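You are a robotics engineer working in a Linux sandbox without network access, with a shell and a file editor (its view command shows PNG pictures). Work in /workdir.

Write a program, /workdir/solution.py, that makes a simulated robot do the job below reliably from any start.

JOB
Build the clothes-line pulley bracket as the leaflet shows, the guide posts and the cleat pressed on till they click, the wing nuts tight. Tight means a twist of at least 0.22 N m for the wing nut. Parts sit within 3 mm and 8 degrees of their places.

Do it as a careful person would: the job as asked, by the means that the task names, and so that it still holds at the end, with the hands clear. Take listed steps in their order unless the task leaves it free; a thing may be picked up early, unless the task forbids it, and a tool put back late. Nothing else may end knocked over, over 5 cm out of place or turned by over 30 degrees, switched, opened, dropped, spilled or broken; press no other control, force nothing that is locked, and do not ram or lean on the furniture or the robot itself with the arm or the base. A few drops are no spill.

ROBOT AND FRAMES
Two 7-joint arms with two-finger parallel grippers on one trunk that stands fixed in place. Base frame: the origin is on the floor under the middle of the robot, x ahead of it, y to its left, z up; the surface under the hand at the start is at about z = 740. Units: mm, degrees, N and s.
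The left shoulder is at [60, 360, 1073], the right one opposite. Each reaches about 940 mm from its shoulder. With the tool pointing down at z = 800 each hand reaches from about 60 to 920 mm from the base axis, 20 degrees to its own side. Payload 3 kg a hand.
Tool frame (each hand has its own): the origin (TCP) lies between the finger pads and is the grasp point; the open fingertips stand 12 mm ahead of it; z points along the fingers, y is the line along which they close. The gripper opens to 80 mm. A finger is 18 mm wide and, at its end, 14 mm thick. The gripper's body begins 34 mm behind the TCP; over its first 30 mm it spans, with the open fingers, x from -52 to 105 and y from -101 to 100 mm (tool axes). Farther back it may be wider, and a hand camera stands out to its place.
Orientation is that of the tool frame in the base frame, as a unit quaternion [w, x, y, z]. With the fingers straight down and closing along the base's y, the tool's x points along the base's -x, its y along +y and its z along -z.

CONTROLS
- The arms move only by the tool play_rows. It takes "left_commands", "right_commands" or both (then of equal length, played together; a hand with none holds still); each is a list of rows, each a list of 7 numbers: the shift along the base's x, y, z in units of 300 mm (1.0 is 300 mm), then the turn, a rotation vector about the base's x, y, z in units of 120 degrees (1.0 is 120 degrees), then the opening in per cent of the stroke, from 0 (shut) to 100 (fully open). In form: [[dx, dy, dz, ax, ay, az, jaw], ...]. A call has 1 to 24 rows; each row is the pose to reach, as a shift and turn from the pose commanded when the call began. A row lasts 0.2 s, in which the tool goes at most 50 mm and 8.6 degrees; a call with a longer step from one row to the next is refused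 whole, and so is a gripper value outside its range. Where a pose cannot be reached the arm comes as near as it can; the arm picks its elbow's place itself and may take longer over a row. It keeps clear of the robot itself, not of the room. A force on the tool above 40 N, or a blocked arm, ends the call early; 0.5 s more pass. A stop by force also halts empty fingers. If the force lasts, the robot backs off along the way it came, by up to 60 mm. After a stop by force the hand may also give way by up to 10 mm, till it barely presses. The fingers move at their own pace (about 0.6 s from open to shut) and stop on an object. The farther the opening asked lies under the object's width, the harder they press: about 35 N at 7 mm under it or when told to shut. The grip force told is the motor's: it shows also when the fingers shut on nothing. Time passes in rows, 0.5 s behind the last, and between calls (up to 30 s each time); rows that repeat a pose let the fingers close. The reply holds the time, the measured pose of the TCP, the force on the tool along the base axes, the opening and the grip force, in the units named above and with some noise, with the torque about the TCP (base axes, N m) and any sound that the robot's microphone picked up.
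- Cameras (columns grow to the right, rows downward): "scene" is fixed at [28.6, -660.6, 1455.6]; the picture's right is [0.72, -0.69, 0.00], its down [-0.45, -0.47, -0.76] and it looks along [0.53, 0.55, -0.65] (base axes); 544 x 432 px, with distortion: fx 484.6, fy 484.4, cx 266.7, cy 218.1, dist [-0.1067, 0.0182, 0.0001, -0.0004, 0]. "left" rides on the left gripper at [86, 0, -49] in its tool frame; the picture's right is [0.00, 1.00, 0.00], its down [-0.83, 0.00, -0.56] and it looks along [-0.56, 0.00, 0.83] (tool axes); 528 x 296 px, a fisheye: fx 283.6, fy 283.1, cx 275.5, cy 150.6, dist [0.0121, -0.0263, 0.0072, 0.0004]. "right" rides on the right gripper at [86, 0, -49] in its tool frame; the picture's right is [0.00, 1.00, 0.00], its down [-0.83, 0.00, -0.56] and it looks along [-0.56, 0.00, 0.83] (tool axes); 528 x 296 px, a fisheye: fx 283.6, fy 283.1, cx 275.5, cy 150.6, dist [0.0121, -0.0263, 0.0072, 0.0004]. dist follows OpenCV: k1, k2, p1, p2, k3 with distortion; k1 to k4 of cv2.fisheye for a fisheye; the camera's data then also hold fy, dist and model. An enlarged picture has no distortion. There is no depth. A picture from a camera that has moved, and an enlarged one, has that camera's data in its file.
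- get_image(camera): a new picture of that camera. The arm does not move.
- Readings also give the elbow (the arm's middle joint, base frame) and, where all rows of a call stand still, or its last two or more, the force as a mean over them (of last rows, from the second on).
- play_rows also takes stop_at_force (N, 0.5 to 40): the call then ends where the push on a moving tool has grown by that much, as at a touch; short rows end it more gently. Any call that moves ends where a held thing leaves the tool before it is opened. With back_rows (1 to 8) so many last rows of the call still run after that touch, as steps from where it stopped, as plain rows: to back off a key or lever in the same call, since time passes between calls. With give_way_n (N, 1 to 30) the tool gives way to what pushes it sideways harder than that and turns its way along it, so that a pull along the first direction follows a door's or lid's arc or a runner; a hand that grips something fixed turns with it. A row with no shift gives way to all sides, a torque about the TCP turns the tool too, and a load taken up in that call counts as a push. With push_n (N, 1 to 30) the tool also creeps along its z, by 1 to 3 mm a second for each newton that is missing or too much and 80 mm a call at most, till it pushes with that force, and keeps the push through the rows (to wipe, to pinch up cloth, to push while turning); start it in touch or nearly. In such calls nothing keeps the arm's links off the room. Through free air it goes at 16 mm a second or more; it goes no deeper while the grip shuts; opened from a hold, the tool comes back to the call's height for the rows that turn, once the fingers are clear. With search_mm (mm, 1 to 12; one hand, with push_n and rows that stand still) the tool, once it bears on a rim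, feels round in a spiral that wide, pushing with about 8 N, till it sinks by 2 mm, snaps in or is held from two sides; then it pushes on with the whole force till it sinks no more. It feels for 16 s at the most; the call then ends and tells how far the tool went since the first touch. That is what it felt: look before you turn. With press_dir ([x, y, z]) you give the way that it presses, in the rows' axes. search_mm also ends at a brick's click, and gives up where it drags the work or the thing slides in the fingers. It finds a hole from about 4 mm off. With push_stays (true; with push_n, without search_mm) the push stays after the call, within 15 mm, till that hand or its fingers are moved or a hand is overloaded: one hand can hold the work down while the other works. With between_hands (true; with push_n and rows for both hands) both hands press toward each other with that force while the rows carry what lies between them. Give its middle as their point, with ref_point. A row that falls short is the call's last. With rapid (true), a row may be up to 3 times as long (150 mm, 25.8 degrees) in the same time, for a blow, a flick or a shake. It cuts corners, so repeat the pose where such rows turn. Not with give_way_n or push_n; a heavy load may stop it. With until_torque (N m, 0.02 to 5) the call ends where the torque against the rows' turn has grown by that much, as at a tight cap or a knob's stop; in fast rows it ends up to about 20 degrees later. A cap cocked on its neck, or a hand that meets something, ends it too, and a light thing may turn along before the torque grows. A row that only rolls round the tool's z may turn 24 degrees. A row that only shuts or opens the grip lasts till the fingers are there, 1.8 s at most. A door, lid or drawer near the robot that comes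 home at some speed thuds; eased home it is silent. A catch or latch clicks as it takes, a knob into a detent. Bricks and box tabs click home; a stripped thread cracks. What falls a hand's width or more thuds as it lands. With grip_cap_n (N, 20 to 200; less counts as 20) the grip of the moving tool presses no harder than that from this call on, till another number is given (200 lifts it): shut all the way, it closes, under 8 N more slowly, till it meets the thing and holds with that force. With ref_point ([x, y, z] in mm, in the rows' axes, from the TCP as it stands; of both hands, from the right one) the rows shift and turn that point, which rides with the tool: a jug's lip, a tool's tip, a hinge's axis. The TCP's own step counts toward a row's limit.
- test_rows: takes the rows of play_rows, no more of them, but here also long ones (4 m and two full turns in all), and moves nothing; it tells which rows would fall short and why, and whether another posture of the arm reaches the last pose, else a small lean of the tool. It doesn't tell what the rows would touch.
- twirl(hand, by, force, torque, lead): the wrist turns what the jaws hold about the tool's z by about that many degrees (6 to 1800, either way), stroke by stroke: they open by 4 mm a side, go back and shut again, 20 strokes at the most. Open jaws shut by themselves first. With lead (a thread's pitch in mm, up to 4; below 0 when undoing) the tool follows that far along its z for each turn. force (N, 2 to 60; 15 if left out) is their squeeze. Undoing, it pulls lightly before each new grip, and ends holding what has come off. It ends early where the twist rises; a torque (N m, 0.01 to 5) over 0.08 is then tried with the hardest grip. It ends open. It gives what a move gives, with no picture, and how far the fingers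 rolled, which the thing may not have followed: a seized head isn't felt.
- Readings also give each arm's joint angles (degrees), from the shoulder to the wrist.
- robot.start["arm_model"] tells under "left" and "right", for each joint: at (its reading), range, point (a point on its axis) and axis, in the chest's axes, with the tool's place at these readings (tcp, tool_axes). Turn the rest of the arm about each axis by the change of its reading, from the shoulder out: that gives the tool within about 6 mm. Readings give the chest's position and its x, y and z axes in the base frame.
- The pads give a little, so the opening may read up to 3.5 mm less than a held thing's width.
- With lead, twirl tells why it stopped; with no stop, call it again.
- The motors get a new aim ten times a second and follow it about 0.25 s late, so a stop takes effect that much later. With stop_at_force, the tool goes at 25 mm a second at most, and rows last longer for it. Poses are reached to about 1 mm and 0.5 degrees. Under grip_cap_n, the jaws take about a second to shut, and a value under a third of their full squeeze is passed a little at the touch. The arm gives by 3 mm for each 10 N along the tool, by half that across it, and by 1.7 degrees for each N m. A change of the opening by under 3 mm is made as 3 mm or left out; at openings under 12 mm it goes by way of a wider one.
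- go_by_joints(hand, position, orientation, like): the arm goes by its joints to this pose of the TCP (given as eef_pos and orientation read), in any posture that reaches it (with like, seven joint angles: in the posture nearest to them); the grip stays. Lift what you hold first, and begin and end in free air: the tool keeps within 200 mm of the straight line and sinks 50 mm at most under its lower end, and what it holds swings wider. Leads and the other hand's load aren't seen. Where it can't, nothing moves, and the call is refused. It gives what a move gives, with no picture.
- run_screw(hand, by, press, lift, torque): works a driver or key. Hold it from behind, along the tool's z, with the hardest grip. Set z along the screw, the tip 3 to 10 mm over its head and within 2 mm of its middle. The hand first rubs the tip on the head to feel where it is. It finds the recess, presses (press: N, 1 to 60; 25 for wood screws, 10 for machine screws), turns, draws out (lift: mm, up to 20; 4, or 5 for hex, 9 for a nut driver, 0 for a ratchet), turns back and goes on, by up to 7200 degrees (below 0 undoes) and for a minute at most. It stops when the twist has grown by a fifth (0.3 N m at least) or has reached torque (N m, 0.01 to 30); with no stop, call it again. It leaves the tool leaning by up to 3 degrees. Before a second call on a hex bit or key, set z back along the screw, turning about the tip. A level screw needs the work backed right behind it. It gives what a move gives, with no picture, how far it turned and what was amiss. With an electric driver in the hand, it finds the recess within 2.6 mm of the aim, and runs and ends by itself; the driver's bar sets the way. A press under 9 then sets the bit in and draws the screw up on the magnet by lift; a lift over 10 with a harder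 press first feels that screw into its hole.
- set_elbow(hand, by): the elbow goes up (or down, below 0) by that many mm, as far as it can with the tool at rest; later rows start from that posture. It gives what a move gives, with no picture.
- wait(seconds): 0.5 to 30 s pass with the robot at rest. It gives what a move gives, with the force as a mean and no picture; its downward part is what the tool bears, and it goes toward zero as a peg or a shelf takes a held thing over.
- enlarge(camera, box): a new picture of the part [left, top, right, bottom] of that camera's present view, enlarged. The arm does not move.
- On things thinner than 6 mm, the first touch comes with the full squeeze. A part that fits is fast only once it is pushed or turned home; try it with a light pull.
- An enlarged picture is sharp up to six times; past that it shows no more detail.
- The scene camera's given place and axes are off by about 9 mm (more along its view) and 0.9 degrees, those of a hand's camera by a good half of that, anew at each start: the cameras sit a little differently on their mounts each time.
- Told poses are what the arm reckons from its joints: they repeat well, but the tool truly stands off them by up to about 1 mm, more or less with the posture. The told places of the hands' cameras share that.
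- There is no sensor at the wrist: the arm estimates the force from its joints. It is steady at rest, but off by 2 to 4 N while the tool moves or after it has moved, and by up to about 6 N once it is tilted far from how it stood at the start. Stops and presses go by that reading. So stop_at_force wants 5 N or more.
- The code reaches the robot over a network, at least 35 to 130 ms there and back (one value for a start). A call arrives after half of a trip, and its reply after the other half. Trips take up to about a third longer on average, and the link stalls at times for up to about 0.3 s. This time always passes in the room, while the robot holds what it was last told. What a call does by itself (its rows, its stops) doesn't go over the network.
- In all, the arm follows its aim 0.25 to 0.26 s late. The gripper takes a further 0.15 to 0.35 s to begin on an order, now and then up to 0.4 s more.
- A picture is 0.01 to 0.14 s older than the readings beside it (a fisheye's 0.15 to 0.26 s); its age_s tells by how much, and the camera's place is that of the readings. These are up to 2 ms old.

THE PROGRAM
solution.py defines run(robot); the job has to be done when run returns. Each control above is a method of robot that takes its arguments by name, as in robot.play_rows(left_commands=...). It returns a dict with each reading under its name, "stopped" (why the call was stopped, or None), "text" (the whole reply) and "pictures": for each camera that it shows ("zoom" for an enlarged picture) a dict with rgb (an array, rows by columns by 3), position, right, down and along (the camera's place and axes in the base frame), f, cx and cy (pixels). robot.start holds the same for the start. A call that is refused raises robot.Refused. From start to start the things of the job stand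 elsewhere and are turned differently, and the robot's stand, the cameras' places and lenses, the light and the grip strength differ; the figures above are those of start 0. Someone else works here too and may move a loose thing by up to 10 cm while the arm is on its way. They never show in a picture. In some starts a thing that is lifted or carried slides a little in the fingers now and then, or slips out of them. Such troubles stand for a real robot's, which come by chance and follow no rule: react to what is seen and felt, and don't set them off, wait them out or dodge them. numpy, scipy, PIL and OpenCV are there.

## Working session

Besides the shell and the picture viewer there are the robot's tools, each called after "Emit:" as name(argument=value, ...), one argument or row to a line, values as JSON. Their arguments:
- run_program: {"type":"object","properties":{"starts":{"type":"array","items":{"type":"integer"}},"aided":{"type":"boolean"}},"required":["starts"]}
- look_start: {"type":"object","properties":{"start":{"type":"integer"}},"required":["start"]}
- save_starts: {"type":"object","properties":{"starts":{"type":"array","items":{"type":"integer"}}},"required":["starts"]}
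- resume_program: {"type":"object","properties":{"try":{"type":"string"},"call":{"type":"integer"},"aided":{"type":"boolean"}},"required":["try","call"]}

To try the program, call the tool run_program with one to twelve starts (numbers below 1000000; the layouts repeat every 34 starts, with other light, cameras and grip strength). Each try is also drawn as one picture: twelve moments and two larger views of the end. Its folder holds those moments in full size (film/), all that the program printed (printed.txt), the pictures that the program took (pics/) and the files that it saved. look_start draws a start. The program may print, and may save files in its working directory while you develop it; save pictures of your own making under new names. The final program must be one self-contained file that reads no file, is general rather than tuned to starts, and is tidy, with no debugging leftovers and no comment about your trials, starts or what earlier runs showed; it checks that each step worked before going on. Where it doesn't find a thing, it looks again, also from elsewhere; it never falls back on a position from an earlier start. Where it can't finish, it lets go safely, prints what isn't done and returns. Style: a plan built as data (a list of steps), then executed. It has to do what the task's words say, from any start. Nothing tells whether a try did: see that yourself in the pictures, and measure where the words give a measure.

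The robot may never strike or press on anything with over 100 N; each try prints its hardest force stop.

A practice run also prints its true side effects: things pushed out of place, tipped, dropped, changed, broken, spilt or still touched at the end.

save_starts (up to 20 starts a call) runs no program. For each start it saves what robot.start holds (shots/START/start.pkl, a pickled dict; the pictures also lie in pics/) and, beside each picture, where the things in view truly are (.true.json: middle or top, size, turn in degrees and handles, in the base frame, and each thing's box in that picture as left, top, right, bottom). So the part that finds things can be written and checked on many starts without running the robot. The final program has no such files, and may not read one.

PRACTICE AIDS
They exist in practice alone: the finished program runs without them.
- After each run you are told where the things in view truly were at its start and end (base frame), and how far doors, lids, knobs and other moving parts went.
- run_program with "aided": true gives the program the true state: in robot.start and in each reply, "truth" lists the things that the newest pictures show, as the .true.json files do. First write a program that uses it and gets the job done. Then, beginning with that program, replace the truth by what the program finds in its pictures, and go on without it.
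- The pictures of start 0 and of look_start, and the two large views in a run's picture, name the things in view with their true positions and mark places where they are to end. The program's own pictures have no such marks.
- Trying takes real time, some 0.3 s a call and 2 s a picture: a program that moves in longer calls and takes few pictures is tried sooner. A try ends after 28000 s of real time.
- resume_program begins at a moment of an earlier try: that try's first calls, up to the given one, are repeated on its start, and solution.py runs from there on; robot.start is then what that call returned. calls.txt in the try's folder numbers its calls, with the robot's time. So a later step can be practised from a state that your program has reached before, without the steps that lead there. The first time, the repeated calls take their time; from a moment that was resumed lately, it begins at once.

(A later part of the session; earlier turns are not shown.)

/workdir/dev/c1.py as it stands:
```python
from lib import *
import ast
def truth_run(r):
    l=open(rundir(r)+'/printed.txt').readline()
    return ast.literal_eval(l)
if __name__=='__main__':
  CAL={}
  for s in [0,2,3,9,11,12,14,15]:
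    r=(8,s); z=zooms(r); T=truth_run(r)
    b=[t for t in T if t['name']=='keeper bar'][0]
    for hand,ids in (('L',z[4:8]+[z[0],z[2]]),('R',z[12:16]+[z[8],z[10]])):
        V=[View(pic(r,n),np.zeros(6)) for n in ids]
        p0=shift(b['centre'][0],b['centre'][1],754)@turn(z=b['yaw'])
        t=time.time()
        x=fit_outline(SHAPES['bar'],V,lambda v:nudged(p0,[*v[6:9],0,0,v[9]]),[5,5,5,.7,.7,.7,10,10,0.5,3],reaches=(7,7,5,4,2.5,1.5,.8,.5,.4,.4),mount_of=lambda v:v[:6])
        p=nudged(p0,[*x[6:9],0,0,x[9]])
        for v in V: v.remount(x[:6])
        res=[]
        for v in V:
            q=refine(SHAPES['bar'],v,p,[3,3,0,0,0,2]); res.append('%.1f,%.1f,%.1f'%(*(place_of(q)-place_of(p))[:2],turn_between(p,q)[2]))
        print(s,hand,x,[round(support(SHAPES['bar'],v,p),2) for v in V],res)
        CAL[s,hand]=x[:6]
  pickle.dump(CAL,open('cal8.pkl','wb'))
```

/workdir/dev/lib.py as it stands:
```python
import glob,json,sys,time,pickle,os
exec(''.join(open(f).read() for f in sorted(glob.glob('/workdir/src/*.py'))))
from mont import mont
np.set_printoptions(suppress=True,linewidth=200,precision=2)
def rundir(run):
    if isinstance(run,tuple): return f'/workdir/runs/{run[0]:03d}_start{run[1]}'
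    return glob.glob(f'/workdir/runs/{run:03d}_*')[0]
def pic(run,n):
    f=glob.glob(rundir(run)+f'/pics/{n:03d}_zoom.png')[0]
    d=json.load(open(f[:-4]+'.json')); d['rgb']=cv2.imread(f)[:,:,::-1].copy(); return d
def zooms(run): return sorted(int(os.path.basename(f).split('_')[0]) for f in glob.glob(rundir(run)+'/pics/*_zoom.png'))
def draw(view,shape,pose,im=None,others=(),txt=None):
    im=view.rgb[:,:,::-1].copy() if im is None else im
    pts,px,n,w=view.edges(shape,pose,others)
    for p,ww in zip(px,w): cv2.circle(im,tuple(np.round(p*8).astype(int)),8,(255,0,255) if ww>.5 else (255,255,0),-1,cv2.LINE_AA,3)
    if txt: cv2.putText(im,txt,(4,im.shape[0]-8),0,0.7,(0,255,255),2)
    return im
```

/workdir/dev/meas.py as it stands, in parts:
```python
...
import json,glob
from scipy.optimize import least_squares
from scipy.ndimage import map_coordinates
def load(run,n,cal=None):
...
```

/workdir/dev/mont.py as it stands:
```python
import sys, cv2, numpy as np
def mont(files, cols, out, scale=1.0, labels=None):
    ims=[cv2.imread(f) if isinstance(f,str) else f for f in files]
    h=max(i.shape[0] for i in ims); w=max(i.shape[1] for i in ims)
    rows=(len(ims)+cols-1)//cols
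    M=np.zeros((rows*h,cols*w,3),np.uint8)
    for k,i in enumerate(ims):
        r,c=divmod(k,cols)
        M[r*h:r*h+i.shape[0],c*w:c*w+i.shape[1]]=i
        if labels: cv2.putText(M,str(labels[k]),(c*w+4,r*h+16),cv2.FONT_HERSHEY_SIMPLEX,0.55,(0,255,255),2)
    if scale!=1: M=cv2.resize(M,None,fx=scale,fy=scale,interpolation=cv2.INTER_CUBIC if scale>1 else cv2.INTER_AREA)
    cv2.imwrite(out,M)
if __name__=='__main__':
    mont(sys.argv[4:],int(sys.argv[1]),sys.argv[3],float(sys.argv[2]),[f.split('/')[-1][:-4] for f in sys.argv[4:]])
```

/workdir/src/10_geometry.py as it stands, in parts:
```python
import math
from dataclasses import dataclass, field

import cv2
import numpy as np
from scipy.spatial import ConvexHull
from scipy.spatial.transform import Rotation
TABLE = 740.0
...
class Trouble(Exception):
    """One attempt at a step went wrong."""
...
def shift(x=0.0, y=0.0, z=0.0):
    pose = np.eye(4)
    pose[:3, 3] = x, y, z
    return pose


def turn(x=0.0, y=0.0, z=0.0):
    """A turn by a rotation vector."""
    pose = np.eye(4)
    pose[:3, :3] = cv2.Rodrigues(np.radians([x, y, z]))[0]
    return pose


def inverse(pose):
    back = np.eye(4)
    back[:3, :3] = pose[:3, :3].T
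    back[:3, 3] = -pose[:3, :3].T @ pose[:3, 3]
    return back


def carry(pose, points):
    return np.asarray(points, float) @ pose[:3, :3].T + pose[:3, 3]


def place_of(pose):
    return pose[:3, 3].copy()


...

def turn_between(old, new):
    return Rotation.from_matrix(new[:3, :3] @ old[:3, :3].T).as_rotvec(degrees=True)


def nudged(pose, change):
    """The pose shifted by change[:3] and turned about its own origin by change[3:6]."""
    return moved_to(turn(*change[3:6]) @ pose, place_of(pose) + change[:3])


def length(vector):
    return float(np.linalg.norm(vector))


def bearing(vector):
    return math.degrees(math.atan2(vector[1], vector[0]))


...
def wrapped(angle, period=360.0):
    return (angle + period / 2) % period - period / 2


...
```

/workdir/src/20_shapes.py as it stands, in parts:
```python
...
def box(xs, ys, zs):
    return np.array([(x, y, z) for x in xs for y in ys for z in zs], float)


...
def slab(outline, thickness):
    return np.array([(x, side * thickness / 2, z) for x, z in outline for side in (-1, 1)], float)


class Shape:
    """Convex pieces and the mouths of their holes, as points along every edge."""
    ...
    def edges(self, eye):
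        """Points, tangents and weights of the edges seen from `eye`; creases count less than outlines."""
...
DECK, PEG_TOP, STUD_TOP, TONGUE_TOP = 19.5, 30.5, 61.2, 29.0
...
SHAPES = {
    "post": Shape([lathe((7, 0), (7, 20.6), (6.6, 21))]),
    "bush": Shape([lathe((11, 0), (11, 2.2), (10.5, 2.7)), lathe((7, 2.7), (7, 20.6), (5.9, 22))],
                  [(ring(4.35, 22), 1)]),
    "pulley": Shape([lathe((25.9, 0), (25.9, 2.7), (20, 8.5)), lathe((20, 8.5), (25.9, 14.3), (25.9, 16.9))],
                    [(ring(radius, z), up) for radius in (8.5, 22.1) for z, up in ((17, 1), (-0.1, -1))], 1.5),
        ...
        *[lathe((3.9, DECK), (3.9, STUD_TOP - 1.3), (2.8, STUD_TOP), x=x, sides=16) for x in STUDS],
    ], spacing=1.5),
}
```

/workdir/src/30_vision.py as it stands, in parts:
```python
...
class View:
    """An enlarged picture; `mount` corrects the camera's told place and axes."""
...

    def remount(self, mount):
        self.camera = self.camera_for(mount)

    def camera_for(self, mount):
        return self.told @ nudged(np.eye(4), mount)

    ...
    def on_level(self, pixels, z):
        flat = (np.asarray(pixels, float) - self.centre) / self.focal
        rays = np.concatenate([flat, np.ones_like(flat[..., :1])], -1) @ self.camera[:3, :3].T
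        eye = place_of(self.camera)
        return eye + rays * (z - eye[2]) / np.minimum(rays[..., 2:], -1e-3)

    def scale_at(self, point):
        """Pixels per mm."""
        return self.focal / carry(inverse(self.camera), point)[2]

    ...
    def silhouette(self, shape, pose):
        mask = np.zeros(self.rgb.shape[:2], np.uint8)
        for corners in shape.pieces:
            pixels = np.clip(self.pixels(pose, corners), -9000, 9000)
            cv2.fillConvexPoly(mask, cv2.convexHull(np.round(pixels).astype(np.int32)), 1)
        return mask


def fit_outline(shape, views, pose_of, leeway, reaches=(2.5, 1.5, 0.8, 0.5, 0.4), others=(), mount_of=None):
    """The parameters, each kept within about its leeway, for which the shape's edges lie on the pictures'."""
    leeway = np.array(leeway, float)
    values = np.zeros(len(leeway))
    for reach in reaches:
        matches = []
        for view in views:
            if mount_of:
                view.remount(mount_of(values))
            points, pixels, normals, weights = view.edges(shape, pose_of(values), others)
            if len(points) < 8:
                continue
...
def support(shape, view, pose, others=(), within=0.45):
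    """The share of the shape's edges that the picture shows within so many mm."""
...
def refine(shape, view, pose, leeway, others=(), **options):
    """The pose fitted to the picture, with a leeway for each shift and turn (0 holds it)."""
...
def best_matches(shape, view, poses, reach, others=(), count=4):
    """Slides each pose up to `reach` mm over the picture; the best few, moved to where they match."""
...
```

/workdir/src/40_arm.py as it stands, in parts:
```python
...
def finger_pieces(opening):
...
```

View /workdir/dev/a.png

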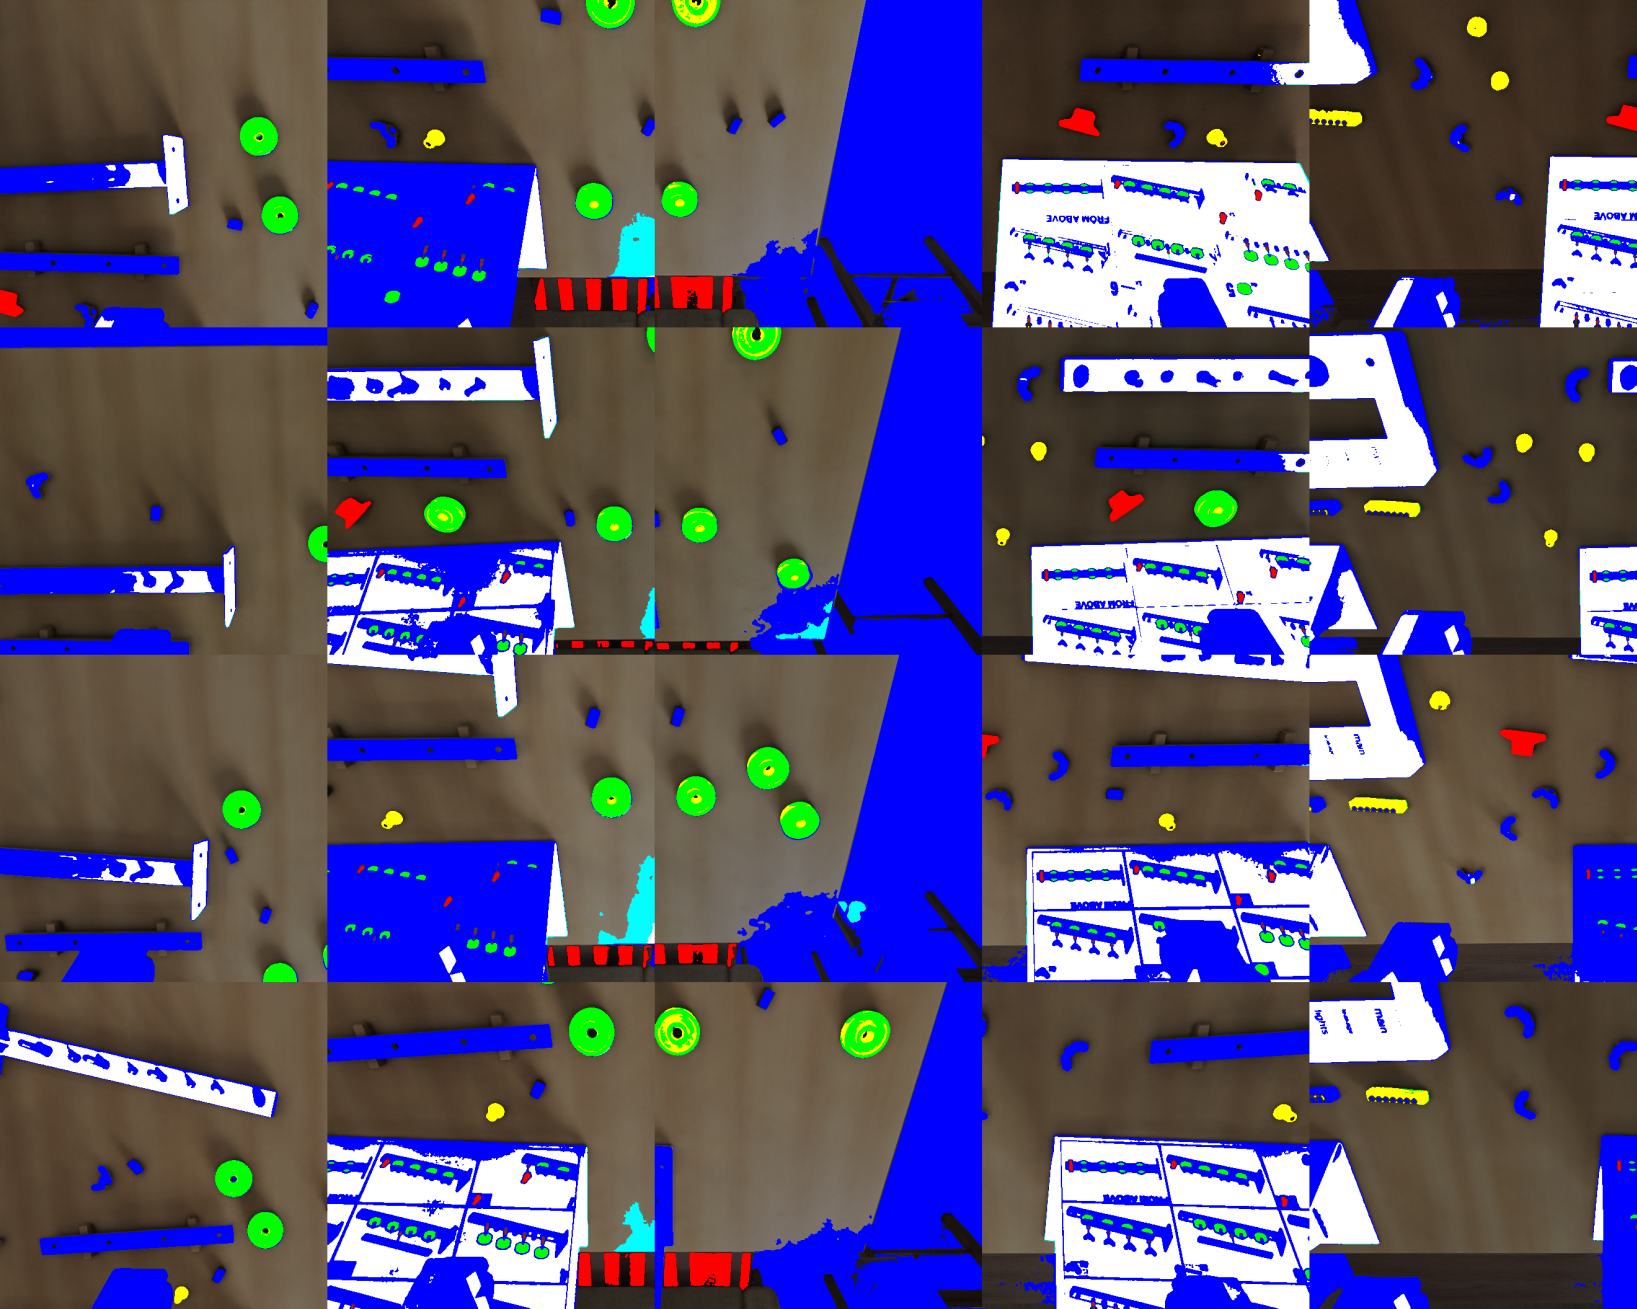

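```bash
cd /workdir; python3 - <<'E'
s=open('src/10_geometry.py').read()
s=s.replace("""from dataclasses import dataclass, field
""","""from dataclasses import dataclass
from functools import cached_property, lru_cache
""").replace("from scipy.spatial import ConvexHull","from scipy.optimize import least_squares\nfrom scipy.spatial import ConvexHull")
s=s.replace('''def turn_between(''','''def raised(pose, by):
    return shift(z=by) @ pose


def apart(one, other):
    """The level distance between two poses."""
    return length(one[:2, 3] - other[:2, 3])


def lean_of(pose):
    """The angle between the pose's z and the vertical."""
    return math.degrees(math.acos(np.clip(pose[2, 2], -1, 1)))


def turn_between(''')
open('src/10_geometry.py','w').write(s)
s=open('src/20_shapes.py').read()
s=s.replace('''    ], spacing=1.5),
}
''','''    ], spacing=1.5),
    "rest": Shape([box((x - 6, x + 6), (-24, 24), (0, 14)) for x in (-80, 80)], spacing=5),
    "leaflet": Shape([slab([(0, 0), (0, 2), (160, 300), (163, 299), (4, 0)], 417)], spacing=6),
}


@dataclass(frozen=True)
class Kind:
    """A sort of loose part; its frame is the one that it has when fitted, z up from its foot."""
    colour: str
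    rests: tuple            # turns from upright in which it can lie still
    widths: tuple           # across its x and its y, None where it cannot be gripped
    round: bool
    waists: tuple           # where along z the pads take it: upright, and lying
    steady: float           # it rights itself when let go at this lean


UP, SIDE, OVER = (0, 0, 0), (90, 0, 0), (180, 0, 0)
KINDS = {
    "post": Kind("grey", (UP, SIDE), (14, 14), True, (14, 19), 16),
    "bush": Kind("brass", (UP, (101, 0, 0), OVER), (14, 14), True, (14.5, 20), 30),
    "pulley": Kind("green", (UP, SIDE), (52, 52), True, (9, 14), 35),
    "bar": Kind("grey", (UP,), (None, 25), False, (6, 6), 0),
    "nut": Kind("grey", (UP, SIDE, (120, 0, 0), OVER), (39.5, None), False, (16, 19.5), 22),
    "cleat": Kind("red", (UP, SIDE, OVER), (55, None), False, (25, 25), 15),
}


def on_table(name, pose):
    """The pose let down till the shape touches the table."""
    return raised(pose, TABLE - carry(pose, SHAPES[name].corners)[:, 2].min())


def middle_of(name, pose):
    return carry(pose, (SHAPES[name].corners.min(0) + SHAPES[name].corners.max(0)) / 2)


def resting_poses(name, place, step):
    """Every way in which the part can lie with its middle over the place."""
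    kind, poses = KINDS[name], []
    for rest in kind.rests:
        span = 360 if rest not in (UP, OVER) else step if kind.round else 180
        for yaw in range(0, span, step):
            pose = turn(z=yaw) @ turn(*rest)
            poses.append(on_table(name, shift(*(place - middle_of(name, pose))) @ pose))
    return poses
''')
open('src/20_shapes.py','w').write(s)
s=open('src/30_vision.py').read()
s=s.replace('''    def remount(self, mount):''','''    @cached_property
    def colours(self):
        """Masks by colour, judged against the wood of the table in this picture."""
        tone = np.log(cv2.GaussianBlur(self.rgb.astype(np.float32), (0, 0), 1) + 10)
        red, yellow, light = tone[..., 0] - tone[..., 1], tone[..., 1] - tone[..., 2], tone[..., 1]
        warm = (red > 0.04) & (red < 0.45) & (yellow > 0.1) & (yellow < 0.5)
        wood = (np.median(red[warm]), np.median(yellow[warm])) if warm.mean() > 0.05 else (0.17, 0.27)
        red, yellow = red - wood[0], yellow - wood[1]
        masks = {"green": (red < -0.33) & (yellow > -0.15), "red": (red > 0.25) & (red > yellow + 0.25)}
        masks["brass"] = (yellow > 0.2) & (red > -0.2) & ~masks["red"]
        masks["grey"] = (red + yellow < -0.22) & ~masks["green"]
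        masks["other"] = masks["green"] | masks["red"] | masks["brass"] | masks["grey"]
        round_about = cv2.medianBlur(np.clip(light * 40, 0, 255).astype(np.uint8), 75) / 40
        masks["dark"] = masks["grey"] & (light < round_about - 0.25)
        return masks

    @cached_property
    def open(self):
        """Where the fingers are not in the way."""
        covered = self.silhouette(*self.fingers) if self.fingers else np.zeros(self.rgb.shape[:2], np.uint8)
        return cv2.dilate(covered, np.ones((25, 25), np.uint8)) == 0

    def remount(self, mount):''')
open('src/30_vision.py','w').write(s)
E
cat > src/35_finding.py <<'E'


# ---------------------------------------------------------------- finding things

class Grid:
    """Square cells over the table; rows run along x, columns along y."""
    LOW, HIGH = np.array([100.0, -900.0]), np.array([1300.0, 900.0])

    def __init__(self, cell):
        self.cell = cell
        self.size = tuple(np.round((self.HIGH - self.LOW) / cell).astype(int))
        self.places = self.LOW + cell * np.stack(np.indices(self.size), -1)

    def index(self, points):
        cells = np.round((np.asarray(points)[..., :2] - self.LOW) / self.cell).astype(int)
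        return np.clip(cells[..., 0], 0, self.size[0] - 1), np.clip(cells[..., 1], 0, self.size[1] - 1)

    def disc(self, radius):
        return cv2.getStructuringElement(cv2.MORPH_ELLIPSE, (2 * round(radius / self.cell) + 1,) * 2)

    def tally(self, views, height):
        """For each cell at that height, how many views show wood there and how many show something else."""
        points = np.dstack([self.places, np.full(self.size, TABLE + height)])
        counts = np.zeros((2, *self.size), np.float32)
        for view in views:
            where = np.clip(view.pixels(np.eye(4), points), -9, 9999).astype(np.float32)
            for count, mask in zip(counts, (~view.colours["other"], view.colours["other"])):
                count += cv2.remap((mask & view.open).astype(np.float32), where, None, cv2.INTER_LINEAR)
        return counts


def find_patch(views, height, filled, bare, yaws, avoid=()):
    """The pose at which the `filled` rectangles (x, x, y, y) show no wood and the `bare` ones do, and how well."""
    grid = Grid(4.0)
    wood, other = grid.tally(views, height)
    picture = (other - wood) / np.maximum(other + wood, 1) / 2
    for pose, (x0, x1, y0, y1) in avoid:
        local = (grid.places - pose[:2, 3]) @ pose[:2, :2]
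        picture[((local > (x0, y0)) & (local < (x1, y1))).all(-1)] = -0.2
    offsets = grid.cell * (np.stack(np.indices((131, 131)), -1) - 65)
    best = -1.0, None
    for yaw in yaws:
        local = offsets @ turn(z=yaw)[:2, :2]
        inner, outer = (np.any([((local >= (x0, y0)) & (local <= (x1, y1))).all(-1) for x0, x1, y0, y1 in boxes], 0)
                        for boxes in (filled, bare))
        pattern = (inner / inner.sum() - outer / outer.sum()).astype(np.float32)
        scores = cv2.filter2D(picture, -1, pattern, borderType=cv2.BORDER_CONSTANT)
        if scores.max() > best[0]:
            place = grid.places[np.unravel_index(scores.argmax(), scores.shape)]
            best = float(scores.max()), shift(*place, TABLE) @ turn(z=yaw)
    return best


def find_strip(views, height, half_length, half_width, avoid):
    x, y = half_length, half_width
    bare = [(-x, x, y + 5, y + 17), (-x, x, -y - 17, -y - 5), (x + 8, x + 40, -y, y), (-x - 40, -x - 8, -y, y)]
    return find_patch(views, height, [(-x, x, 2 - y, y - 2)], bare, range(0, 180, 2), avoid)


def fit_flat(shape, views, pose, leeway, reaches, others=()):
    """The pose, shifted and turned on the table, that fits all the views."""
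    def pose_of(values):
        return nudged(pose, np.array([values[0], values[1], 0, 0, 0, values[2]]))
    return pose_of(fit_outline(shape, views, pose_of, leeway, reaches, others))


def mean_support(shape, views, pose, within, others=()):
    counts = [len(view.edges(shape, pose, others)[0]) + 1e-6 for view in views]
    return float(np.average([support(shape, view, pose, others, within) for view in views], weights=counts))


def find_leaflet(views):
    bare = [(-22, -6, -200, 200), (-10, 25, 216, 250), (-10, 25, -250, -216)]
    score, pose = find_patch(views, 0, [(4, 40, -204, 204)], bare, range(-24, 25, 2))
    if score < 0.6:
        raise Trouble("the leaflet was not seen")
    return fit_flat(SHAPES["leaflet"], views, pose, (8, 15, 2), (12, 8, 6, 4, 3))


def find_bracket(views, leaflet):
    shape = SHAPES["bracket"]
    score, pose = find_strip(views, DECK, 199, 17.5, [(leaflet, (0, 400, -260, 260))])
    if score < 0.5:
        raise Trouble("the bracket was not seen")
    guesses = [pose @ turn(z=yaw) @ shift(along) for yaw in (0, 180) for along in (-16, 0, 16, 32)]
    fits = [fit_flat(shape, views, guess, (15, 15, 2), (10, 7, 5, 3, 2)) for guess in guesses]
    return max(fits, key=lambda fit: mean_support(shape, views, fit, 2))


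def find_bar(views, leaflet, bracket):
    shape = SHAPES["bar"]
    avoid = [(leaflet, (0, 400, -260, 260)), (bracket, (-215, 205, -24, 24))]
    score, pose = find_strip(views, 20, 140, 12.5, avoid)
    if score < 0.6:
        return None
    fits = [fit_flat(shape, views, raised(pose, height), (12, 12, 2), (8, 6, 4, 3, 2)) for height in (14, 0)]
    return max(fits, key=lambda fit: mean_support(shape, views, fit, 1.5) + 0.1 * (fit[2, 3] > TABLE + 1))


def overlap(name, view, pose, others):
    """How well the part's silhouette agrees with the patch of its colour there."""
    size = 2 * round(4 * view.scale_at(place_of(pose))) + 1
    outline = view.silhouette(SHAPES[name], pose)
    counted = (cv2.dilate(outline, np.ones((size, size), np.uint8)) > 0) & view.open
    for other in others:
        counted &= view.silhouette(*other) == 0
    colour = KINDS[name].colour
    masks = [view.colours[colour]] + ([view.colours["dark"]] if colour == "grey" else [])
    return max((mask & (outline > 0))[counted].sum() / max((mask | (outline > 0))[counted].sum(), 1) for mask in masks)


def merit(name, view, pose, others):
    """From 0 to 1, how surely the picture shows the part at that pose."""
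    return 0.6 * support(SHAPES[name], view, pose, others) + 0.4 * overlap(name, view, pose, others)


def identify(names, view, place, reach, others, step=15):
    """The merit, name and pose of the best explanation for what lies near the place."""
    found = [(0.0, names[0], shift(*place))]
    for name in names:
        shape = SHAPES[name]
        for pose in best_matches(shape, view, resting_poses(name, place, step), reach, others, count=5):
            spin = 0 if KINDS[name].round and abs(pose[2, 2]) > 0.9 else 12
            pose = refine(shape, view, pose, (3, 3, 0, 0, 0, spin), others)
            found.append((merit(name, view, pose, others), name, pose))
    return max(found, key=lambda match: match[0])


def blobs(view, others):
    """Colour, place and area of each patch that has the size of a part."""
    free = view.open.copy()
    for other in others:
        free &= cv2.dilate(view.silhouette(*other), np.ones((7, 7), np.uint8)) == 0
    for colour in ("green", "red", "brass", "grey", "dark"):
        mask = cv2.morphologyEx(view.colours[colour].astype(np.uint8), cv2.MORPH_OPEN, np.ones((3, 3), np.uint8))
        mask = cv2.morphologyEx(mask & free, cv2.MORPH_CLOSE, np.ones((5, 5), np.uint8))
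        _, _, stats, centres = cv2.connectedComponentsWithStats(mask)
        for (left, top, wide, high, count), centre in zip(stats[1:], centres[1:]):
            place = view.on_level(centre, TABLE + 10)
            area = count / view.scale_at(place) ** 2
            whole = min(left, top) > 0 and (np.array([left + wide, top + high]) < view.size).all()
            low, high = {"green": (700, 6000), "red": (250, 1800)}.get(colour, (90, 1100))
            if whole and low < area < high:
                yield "grey" if colour == "dark" else colour, place


@dataclass(eq=False)
class Part:
    name: str
    pose: np.ndarray
    merit: float = 1.0

    @property
    def middle(self):
        return middle_of(self.name, self.pose)


def find_parts(views, others):
    """The small parts that the views show, the surest first."""
    sightings = [(length((place - place_of(view.camera))[:2]), colour, place, view)
                 for view in views for colour, place in blobs(view, others)]
    parts = []
    for _, colour, place, view in sorted(sightings, key=lambda sighting: sighting[0]):
        if any(part.merit > 0.7 and length((part.middle - place)[:2]) < 18 for part in parts):
            continue
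        names = [name for name, kind in KINDS.items() if kind.colour == colour and name != "bar"]
        score, name, pose = identify(names, view, place, 8, others, step=20)
        if score > 0.5:
            parts.append(Part(name, pose, score))
    kept = []
    for part in sorted(parts, key=lambda part: -part.merit):
        if all(length((part.middle - other.middle)[:2]) > 18 for other in kept):
            kept.append(part)
    return kept


def open_end_down(view, pose):
    """A post's pose, ends swapped if need be, and how plainly its seam tells: it lies farther from the open end."""
    eye = carry(inverse(pose), place_of(view.camera))
    angles = math.atan2(eye[1], eye[0]) + np.radians(np.arange(-56, 57, 2))
    heights = np.arange(6, 15.01, 0.05)
    points = np.stack(np.broadcast_arrays(7 * np.cos(angles)[:, None], 7 * np.sin(angles)[:, None], heights), -1)
    tone = np.log(view.rgb.astype(np.float32).mean(2) + 15)
    strip = cv2.remap(tone, view.pixels(pose, points).astype(np.float32), None, cv2.INTER_LINEAR)
    lines = cv2.GaussianBlur(strip, (0, 0), 2, sigmaY=4) - cv2.GaussianBlur(strip, (0, 0), 8, sigmaY=4)
    strength = np.sqrt((lines ** 2).mean(0))
    right, wrong = (strength[np.abs(heights - height) < 0.8].max() for height in (12.45, 8.55))
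    return (pose, right / wrong) if right > wrong else (pose @ shift(z=21) @ turn(x=180), wrong / right)


def calibrate(views, bar):
    """The camera's mount, and the keeper bar's pose, from pictures of the bar taken at several headings."""
    shape = SHAPES["bar"]
    leeway = np.array([5, 5, 6, 0.6, 0.6, 0.6, 15, 15, 3])

    def pose_of(values):
        return nudged(bar, np.array([values[6], values[7], 0, 0, 0, values[8]]))

    marks = []
    for view in views:
        view.remount(np.zeros(6))
        guesses = best_matches(shape, view, [bar @ turn(z=yaw) for yaw in (-3, -1.5, 0, 1.5, 3)], 32, count=3)
        fits = [refine(shape, view, guess, (4, 4, 6, 1, 1, 2), reaches=(3, 2, 1.5, 1, 0.6)) for guess in guesses]
        points, pixels, _, _ = view.edges(shape, max(fits, key=lambda fit: support(shape, view, fit)))
        marks.append((view, points[::25], pixels[::25]))

    def misses(values):
        return np.concatenate([values / leeway] + [
            (view.pixels(pose_of(values), points, view.camera_for(values[:6])) - pixels).ravel() / 4
            for view, points, pixels in marks])

    first = least_squares(misses, np.zeros(9), loss="soft_l1").x
    values = fit_outline(shape, views, pose_of, leeway, (3, 2, 1.5, 0.8, 0.5, 0.4), mount_of=lambda v: v[:6], first=first)
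    for view in views:
        view.remount(values[:6])
    if min(support(shape, view, pose_of(values), within=0.8) for view in views) < 0.55:
        raise Trouble("the pictures of the keeper bar do not agree")
    return values[:6], pose_of(values)
E
python3 - <<'E'
s=open('/workdir/src/30_vision.py').read()
s=s.replace("others=(), mount_of=None):","others=(), mount_of=None,\n                first=None):").replace("values = np.zeros(len(leeway))","values = np.zeros(len(leeway)) if first is None else first")
open('/workdir/src/30_vision.py','w').write(s)
E
cd dev; cat > t2.py <<'E'
from lib import *
from c1 import truth_run
NAMES={'flanged bush':'bush','guide post':'post','line pulley':'pulley','wing nut':'nut'}
def V(r,n):
    p=pic(r,n); v=View(p,np.zeros(6))
    cam=shift(86,0,-49); cam[:3,:3]=Rotation.from_matrix(np.array([[0,1,0],[-.83,0,-.56],[-.56,0,.83]]).T).as_matrix()
    v.fingers=Shape(finger_pieces(80),spacing=50),v.told@inverse(cam); return v
for s in [int(a) for a in sys.argv[1:]] or [0,2,3,9,11,12,14,15]:
    r=(8,s); z=zooms(r); T=truth_run(r); t0=time.time()
    L=[V(r,n) for n in z[:4]]; R=[V(r,n) for n in z[8:12]]; S=L+R
    leaf=find_leaflet(S); br=find_bracket(S,leaf); bar=find_bar(S,leaf,br)
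    def err(p,n):
        t=[t for t in T if t['name']==n][0]; return np.r_[(place_of(p)-t['centre'])[:2],wrapped(bearing(p[:3,0])-t['yaw'],360 if 'arm' in n else 180)].round(1)
    print(s,'raw',err(br,'pulley bracket arm'),err(bar,'keeper bar'),bar[2,3],round(time.time()-t0,1),end=' ')
    for vs,ids in ((L,z[4:8]),(R,z[12:16])):
        m,b=calibrate([V(r,n) for n in ids],bar)
        for v in vs: v.remount(m)
    leaf=find_leaflet(S); br=find_bracket(S,leaf); bar=find_bar(S,leaf,br)
    print('cal',err(br,'pulley bracket arm'),err(bar,'keeper bar'),place_of(leaf)[:2],round(bearing(leaf[:3,0]),1),round(time.time()-t0,1))
    P=find_parts(S,[(SHAPES['leaflet'],leaf),(SHAPES['bracket'],br),(SHAPES['bar'],bar)])
    out=[]
    for p in P:
        d=min((length((p.middle-t['centre'])[:2]),NAMES[t['name']]) for t in T if t['name'] in NAMES)
        out.append('%s:%.2f/%d'%(p.name,p.merit,lean_of(p.pose))+('(%.0f)'%d[0] if d[0]<15 and d[1]==p.name else '[%d,%d]'%tuple(p.middle[:2])))
    print('   ',' '.join(sorted(out)),round(time.time()-t0,1))
E
python3 t2.py
```

```text
0 raw [-3.  -4.1  1.2] [-3.  -4.8  1.4] 754.0 5.0 cal [-2.8  1.6  0.7] [-2.6  3.3 -0.1] [785.26 -11.48] 1.2 10.9
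    bush:0.71/0(2) bush:0.80/0(1) bush:0.82/0(5) bush:0.88/0(1) cleat:0.53/90[1062,161] cleat:0.61/0[1048,335] cleat:0.63/180[1036,206] cleat:0.84/90[858,-284] nut:0.85/90(2) nut:0.86/90(1) nut:0.86/90(1) nut:0.92/90(3) post:0.54/0[1014,-217] post:0.71/90[730,423] post:0.78/90(3) post:0.85/90(3) pulley:0.79/0(3) pulley:0.93/0(2) pulley:0.95/0(2) pulley:0.95/0(3) 18.6
2 raw [-0.4  3.1 -0.4] [ 2.1 -0.5 -0.6] 754.0 5.0 cal [ 0.8 -0.4  0.3] [1.7 1.3 0.2] [796.72 -51.78] -1.4 10.8
    bush:0.77/180(2) bush:0.82/0(4) bush:0.84/0(4) bush:0.88/0(5) cleat:0.56/0[1035,275] cleat:0.58/180[1049,234] cleat:0.60/180[1056,139] cleat:0.66/0[1034,184] cleat:0.76/0[1032,312] cleat:0.84/90[730,-154] nut:0.76/90(6) nut:0.77/90(6) nut:0.82/90(2) nut:0.82/90(5) post:0.56/90[906,455] post:0.70/90(2) post:0.73/90[728,364] post:0.74/90[543,-585] post:0.89/90(4) pulley:0.83/0(4) pulley:0.86/0(4) pulley:0.92/0(1) pulley:0.93/0(3) 17.9
3 raw [-5.6 -4.5 -0.8] [-5.6 -5.2 -0.3] 754.0 4.5 cal [-0.8  1.2 -0. ] [-3.4  2.4 -1.7] [783.68 124.07] -1.1 9.8
    bush:0.80/0(8) bush:0.87/0(1) bush:0.90/0(7) bush:0.91/0(6) cleat:0.65/180[1035,373] cleat:0.90/90[699,-244] nut:0.76/0[725,-509] nut:0.77/90(10) nut:0.82/90(8) nut:0.88/90(9) nut:0.89/90(6) post:0.54/90[1017,388] post:0.54/90[607,-531] post:0.58/90[732,-491] post:0.59/90[1009,-584] post:0.59/90[894,-553] post:0.62/90[524,-35] post:0.65/90[1047,-645] post:0.66/90[600,3] post:0.81/90(2) post:0.82/90(5) post:0.83/90[683,530] pulley:0.91/0(4) pulley:0.94/0(4) pulley:0.95/0(2) pulley:0.96/0(4) 17.2
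9 raw [4.2 6.8 0.4] [-2.4  5.  -3.9] 754.0 4.6 cal [ 1.6  1.7 -0.4] [ 0.3  2.7 -1. ] [801.12  27.15] -0.5 10.1
    bush:0.73/180(6) bush:0.74/0(3) bush:0.84/0(1) bush:0.87/0(2) cleat:0.55/180[1048,301] cleat:0.55/90[1040,259] cleat:0.71/90[1049,211] cleat:0.92/90[533,-198] nut:0.56/0[1018,-164] nut:0.56/180[902,-631] nut:0.78/90(2) nut:0.78/90(4) nut:0.81/90(3) nut:0.91/90(0) post:0.59/90[731,-547] post:0.60/90[929,227] post:0.60/90[935,-172] post:0.63/90[1033,236] post:0.76/90[664,202] post:0.83/90(7) post:0.92/90(4) pulley:0.86/0(6) pulley:0.91/0(5) pulley:0.93/0(6) pulley:0.96/0(4) 18.7
11 raw [ 1.1  2.2 -1.3] [-1.9 11.  -0.9] 754.0 5.0 cal [ 0.7 -1.  -0.5] [ 0.5 -1.5 -1.4] [894.67 -24.59] 1.0 10.6
    bush:0.81/0(3) bush:0.82/0(2) bush:0.85/0(2) bush:0.91/180(4) cleat:0.55/90[1133,206] cleat:0.88/90[826,-107] nut:0.81/90(2) nut:0.81/90(2) nut:0.86/90(2) nut:0.94/90(2) post:0.51/90[311,258] post:0.58/90[651,-579] post:0.61/90[306,94] post:0.77/90(5) post:0.85/0[716,373] post:0.85/90(5) pulley:0.74/0(4) pulley:0.78/0(1) pulley:0.84/0(3) pulley:0.85/0(6) 18.2
12 raw [-5.9 -6.   0.2] [-5.  -5.1  1. ] 754.0 4.9 cal [-1.5 -1.7 -0.3] [ 0.6 -1.3 -0.6] [847.34 -20.21] 0.6 10.7
    bush:0.73/0(3) bush:0.73/101(3) bush:0.75/0(1) bush:0.88/180(5) cleat:0.50/90[1099,152] cleat:0.54/90[1099,334] cleat:0.54/90[1100,244] cleat:0.56/90[1100,290] cleat:0.87/90[689,-290] nut:0.74/90(5) nut:0.75/90(3) nut:0.81/90(3) nut:0.85/90(2) post:0.51/0[956,643] post:0.80/90(0) post:0.81/90(3) post:0.83/90[670,251] pulley:0.85/0(4) pulley:0.87/0(4) pulley:0.91/0(3) pulley:0.94/0(4) 19.6
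14 raw [ 2.9 -6.  -0.4] [ 1.4 -3.7 -0.4] 754.0 5.0 cal [ 0.8 -1.5 -0.4] [ 1.1 -0.7 -0.1] [847.99 101.96] -0.1 10.8
    bush:0.76/0(3) bush:0.79/0(2) bush:0.82/0(1) bush:0.89/0(3) cleat:0.56/0[1063,331] cleat:0.92/90[875,-193] nut:0.52/0[1074,385] nut:0.78/90(2) nut:0.78/90(5) nut:0.82/90(1) nut:0.82/90(4) post:0.52/90[1040,-647] post:0.53/0[947,682] post:0.57/90[1069,-68] post:0.58/90[788,-499] post:0.59/90[918,-591] post:0.60/90[959,-563] post:0.70/90[585,273] post:0.81/90(2) post:0.85/90(2) pulley:0.85/0(2) pulley:0.88/0(2) pulley:0.92/0(2) pulley:0.93/0(1) 19.3
15 raw [-1.8 -0.2  0. ] [-2.6  1.1 -0.3] 754.0 4.7 cal [ 1.7 -0.8 -0. ] [-0.1  0.9 -1.1] [794.65  24.62] -2.6 10.1
    bush:0.77/0(0) bush:0.88/0(2) bush:0.90/0(3) bush:0.91/0(1) cleat:0.51/90[1042,314] cleat:0.53/90[1049,263] cleat:0.58/0[1035,349] cleat:0.60/90[1038,216] cleat:0.90/90[527,-172] nut:0.60/0[1013,-174] nut:0.79/90(1) nut:0.79/90(4) nut:0.84/90(1) nut:0.89/90(2) post:0.58/90[951,220] post:0.60/90[932,221] post:0.61/90[893,-182] post:0.63/90[541,-521] post:0.65/90[733,-547] post:0.70/90[372,-61] post:0.72/90[717,174] post:0.77/90(2) post:0.82/90(1) pulley:0.89/0(1) pulley:0.92/0(2) pulley:0.93/0(1) pulley:0.93/0(1) 19.4
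```

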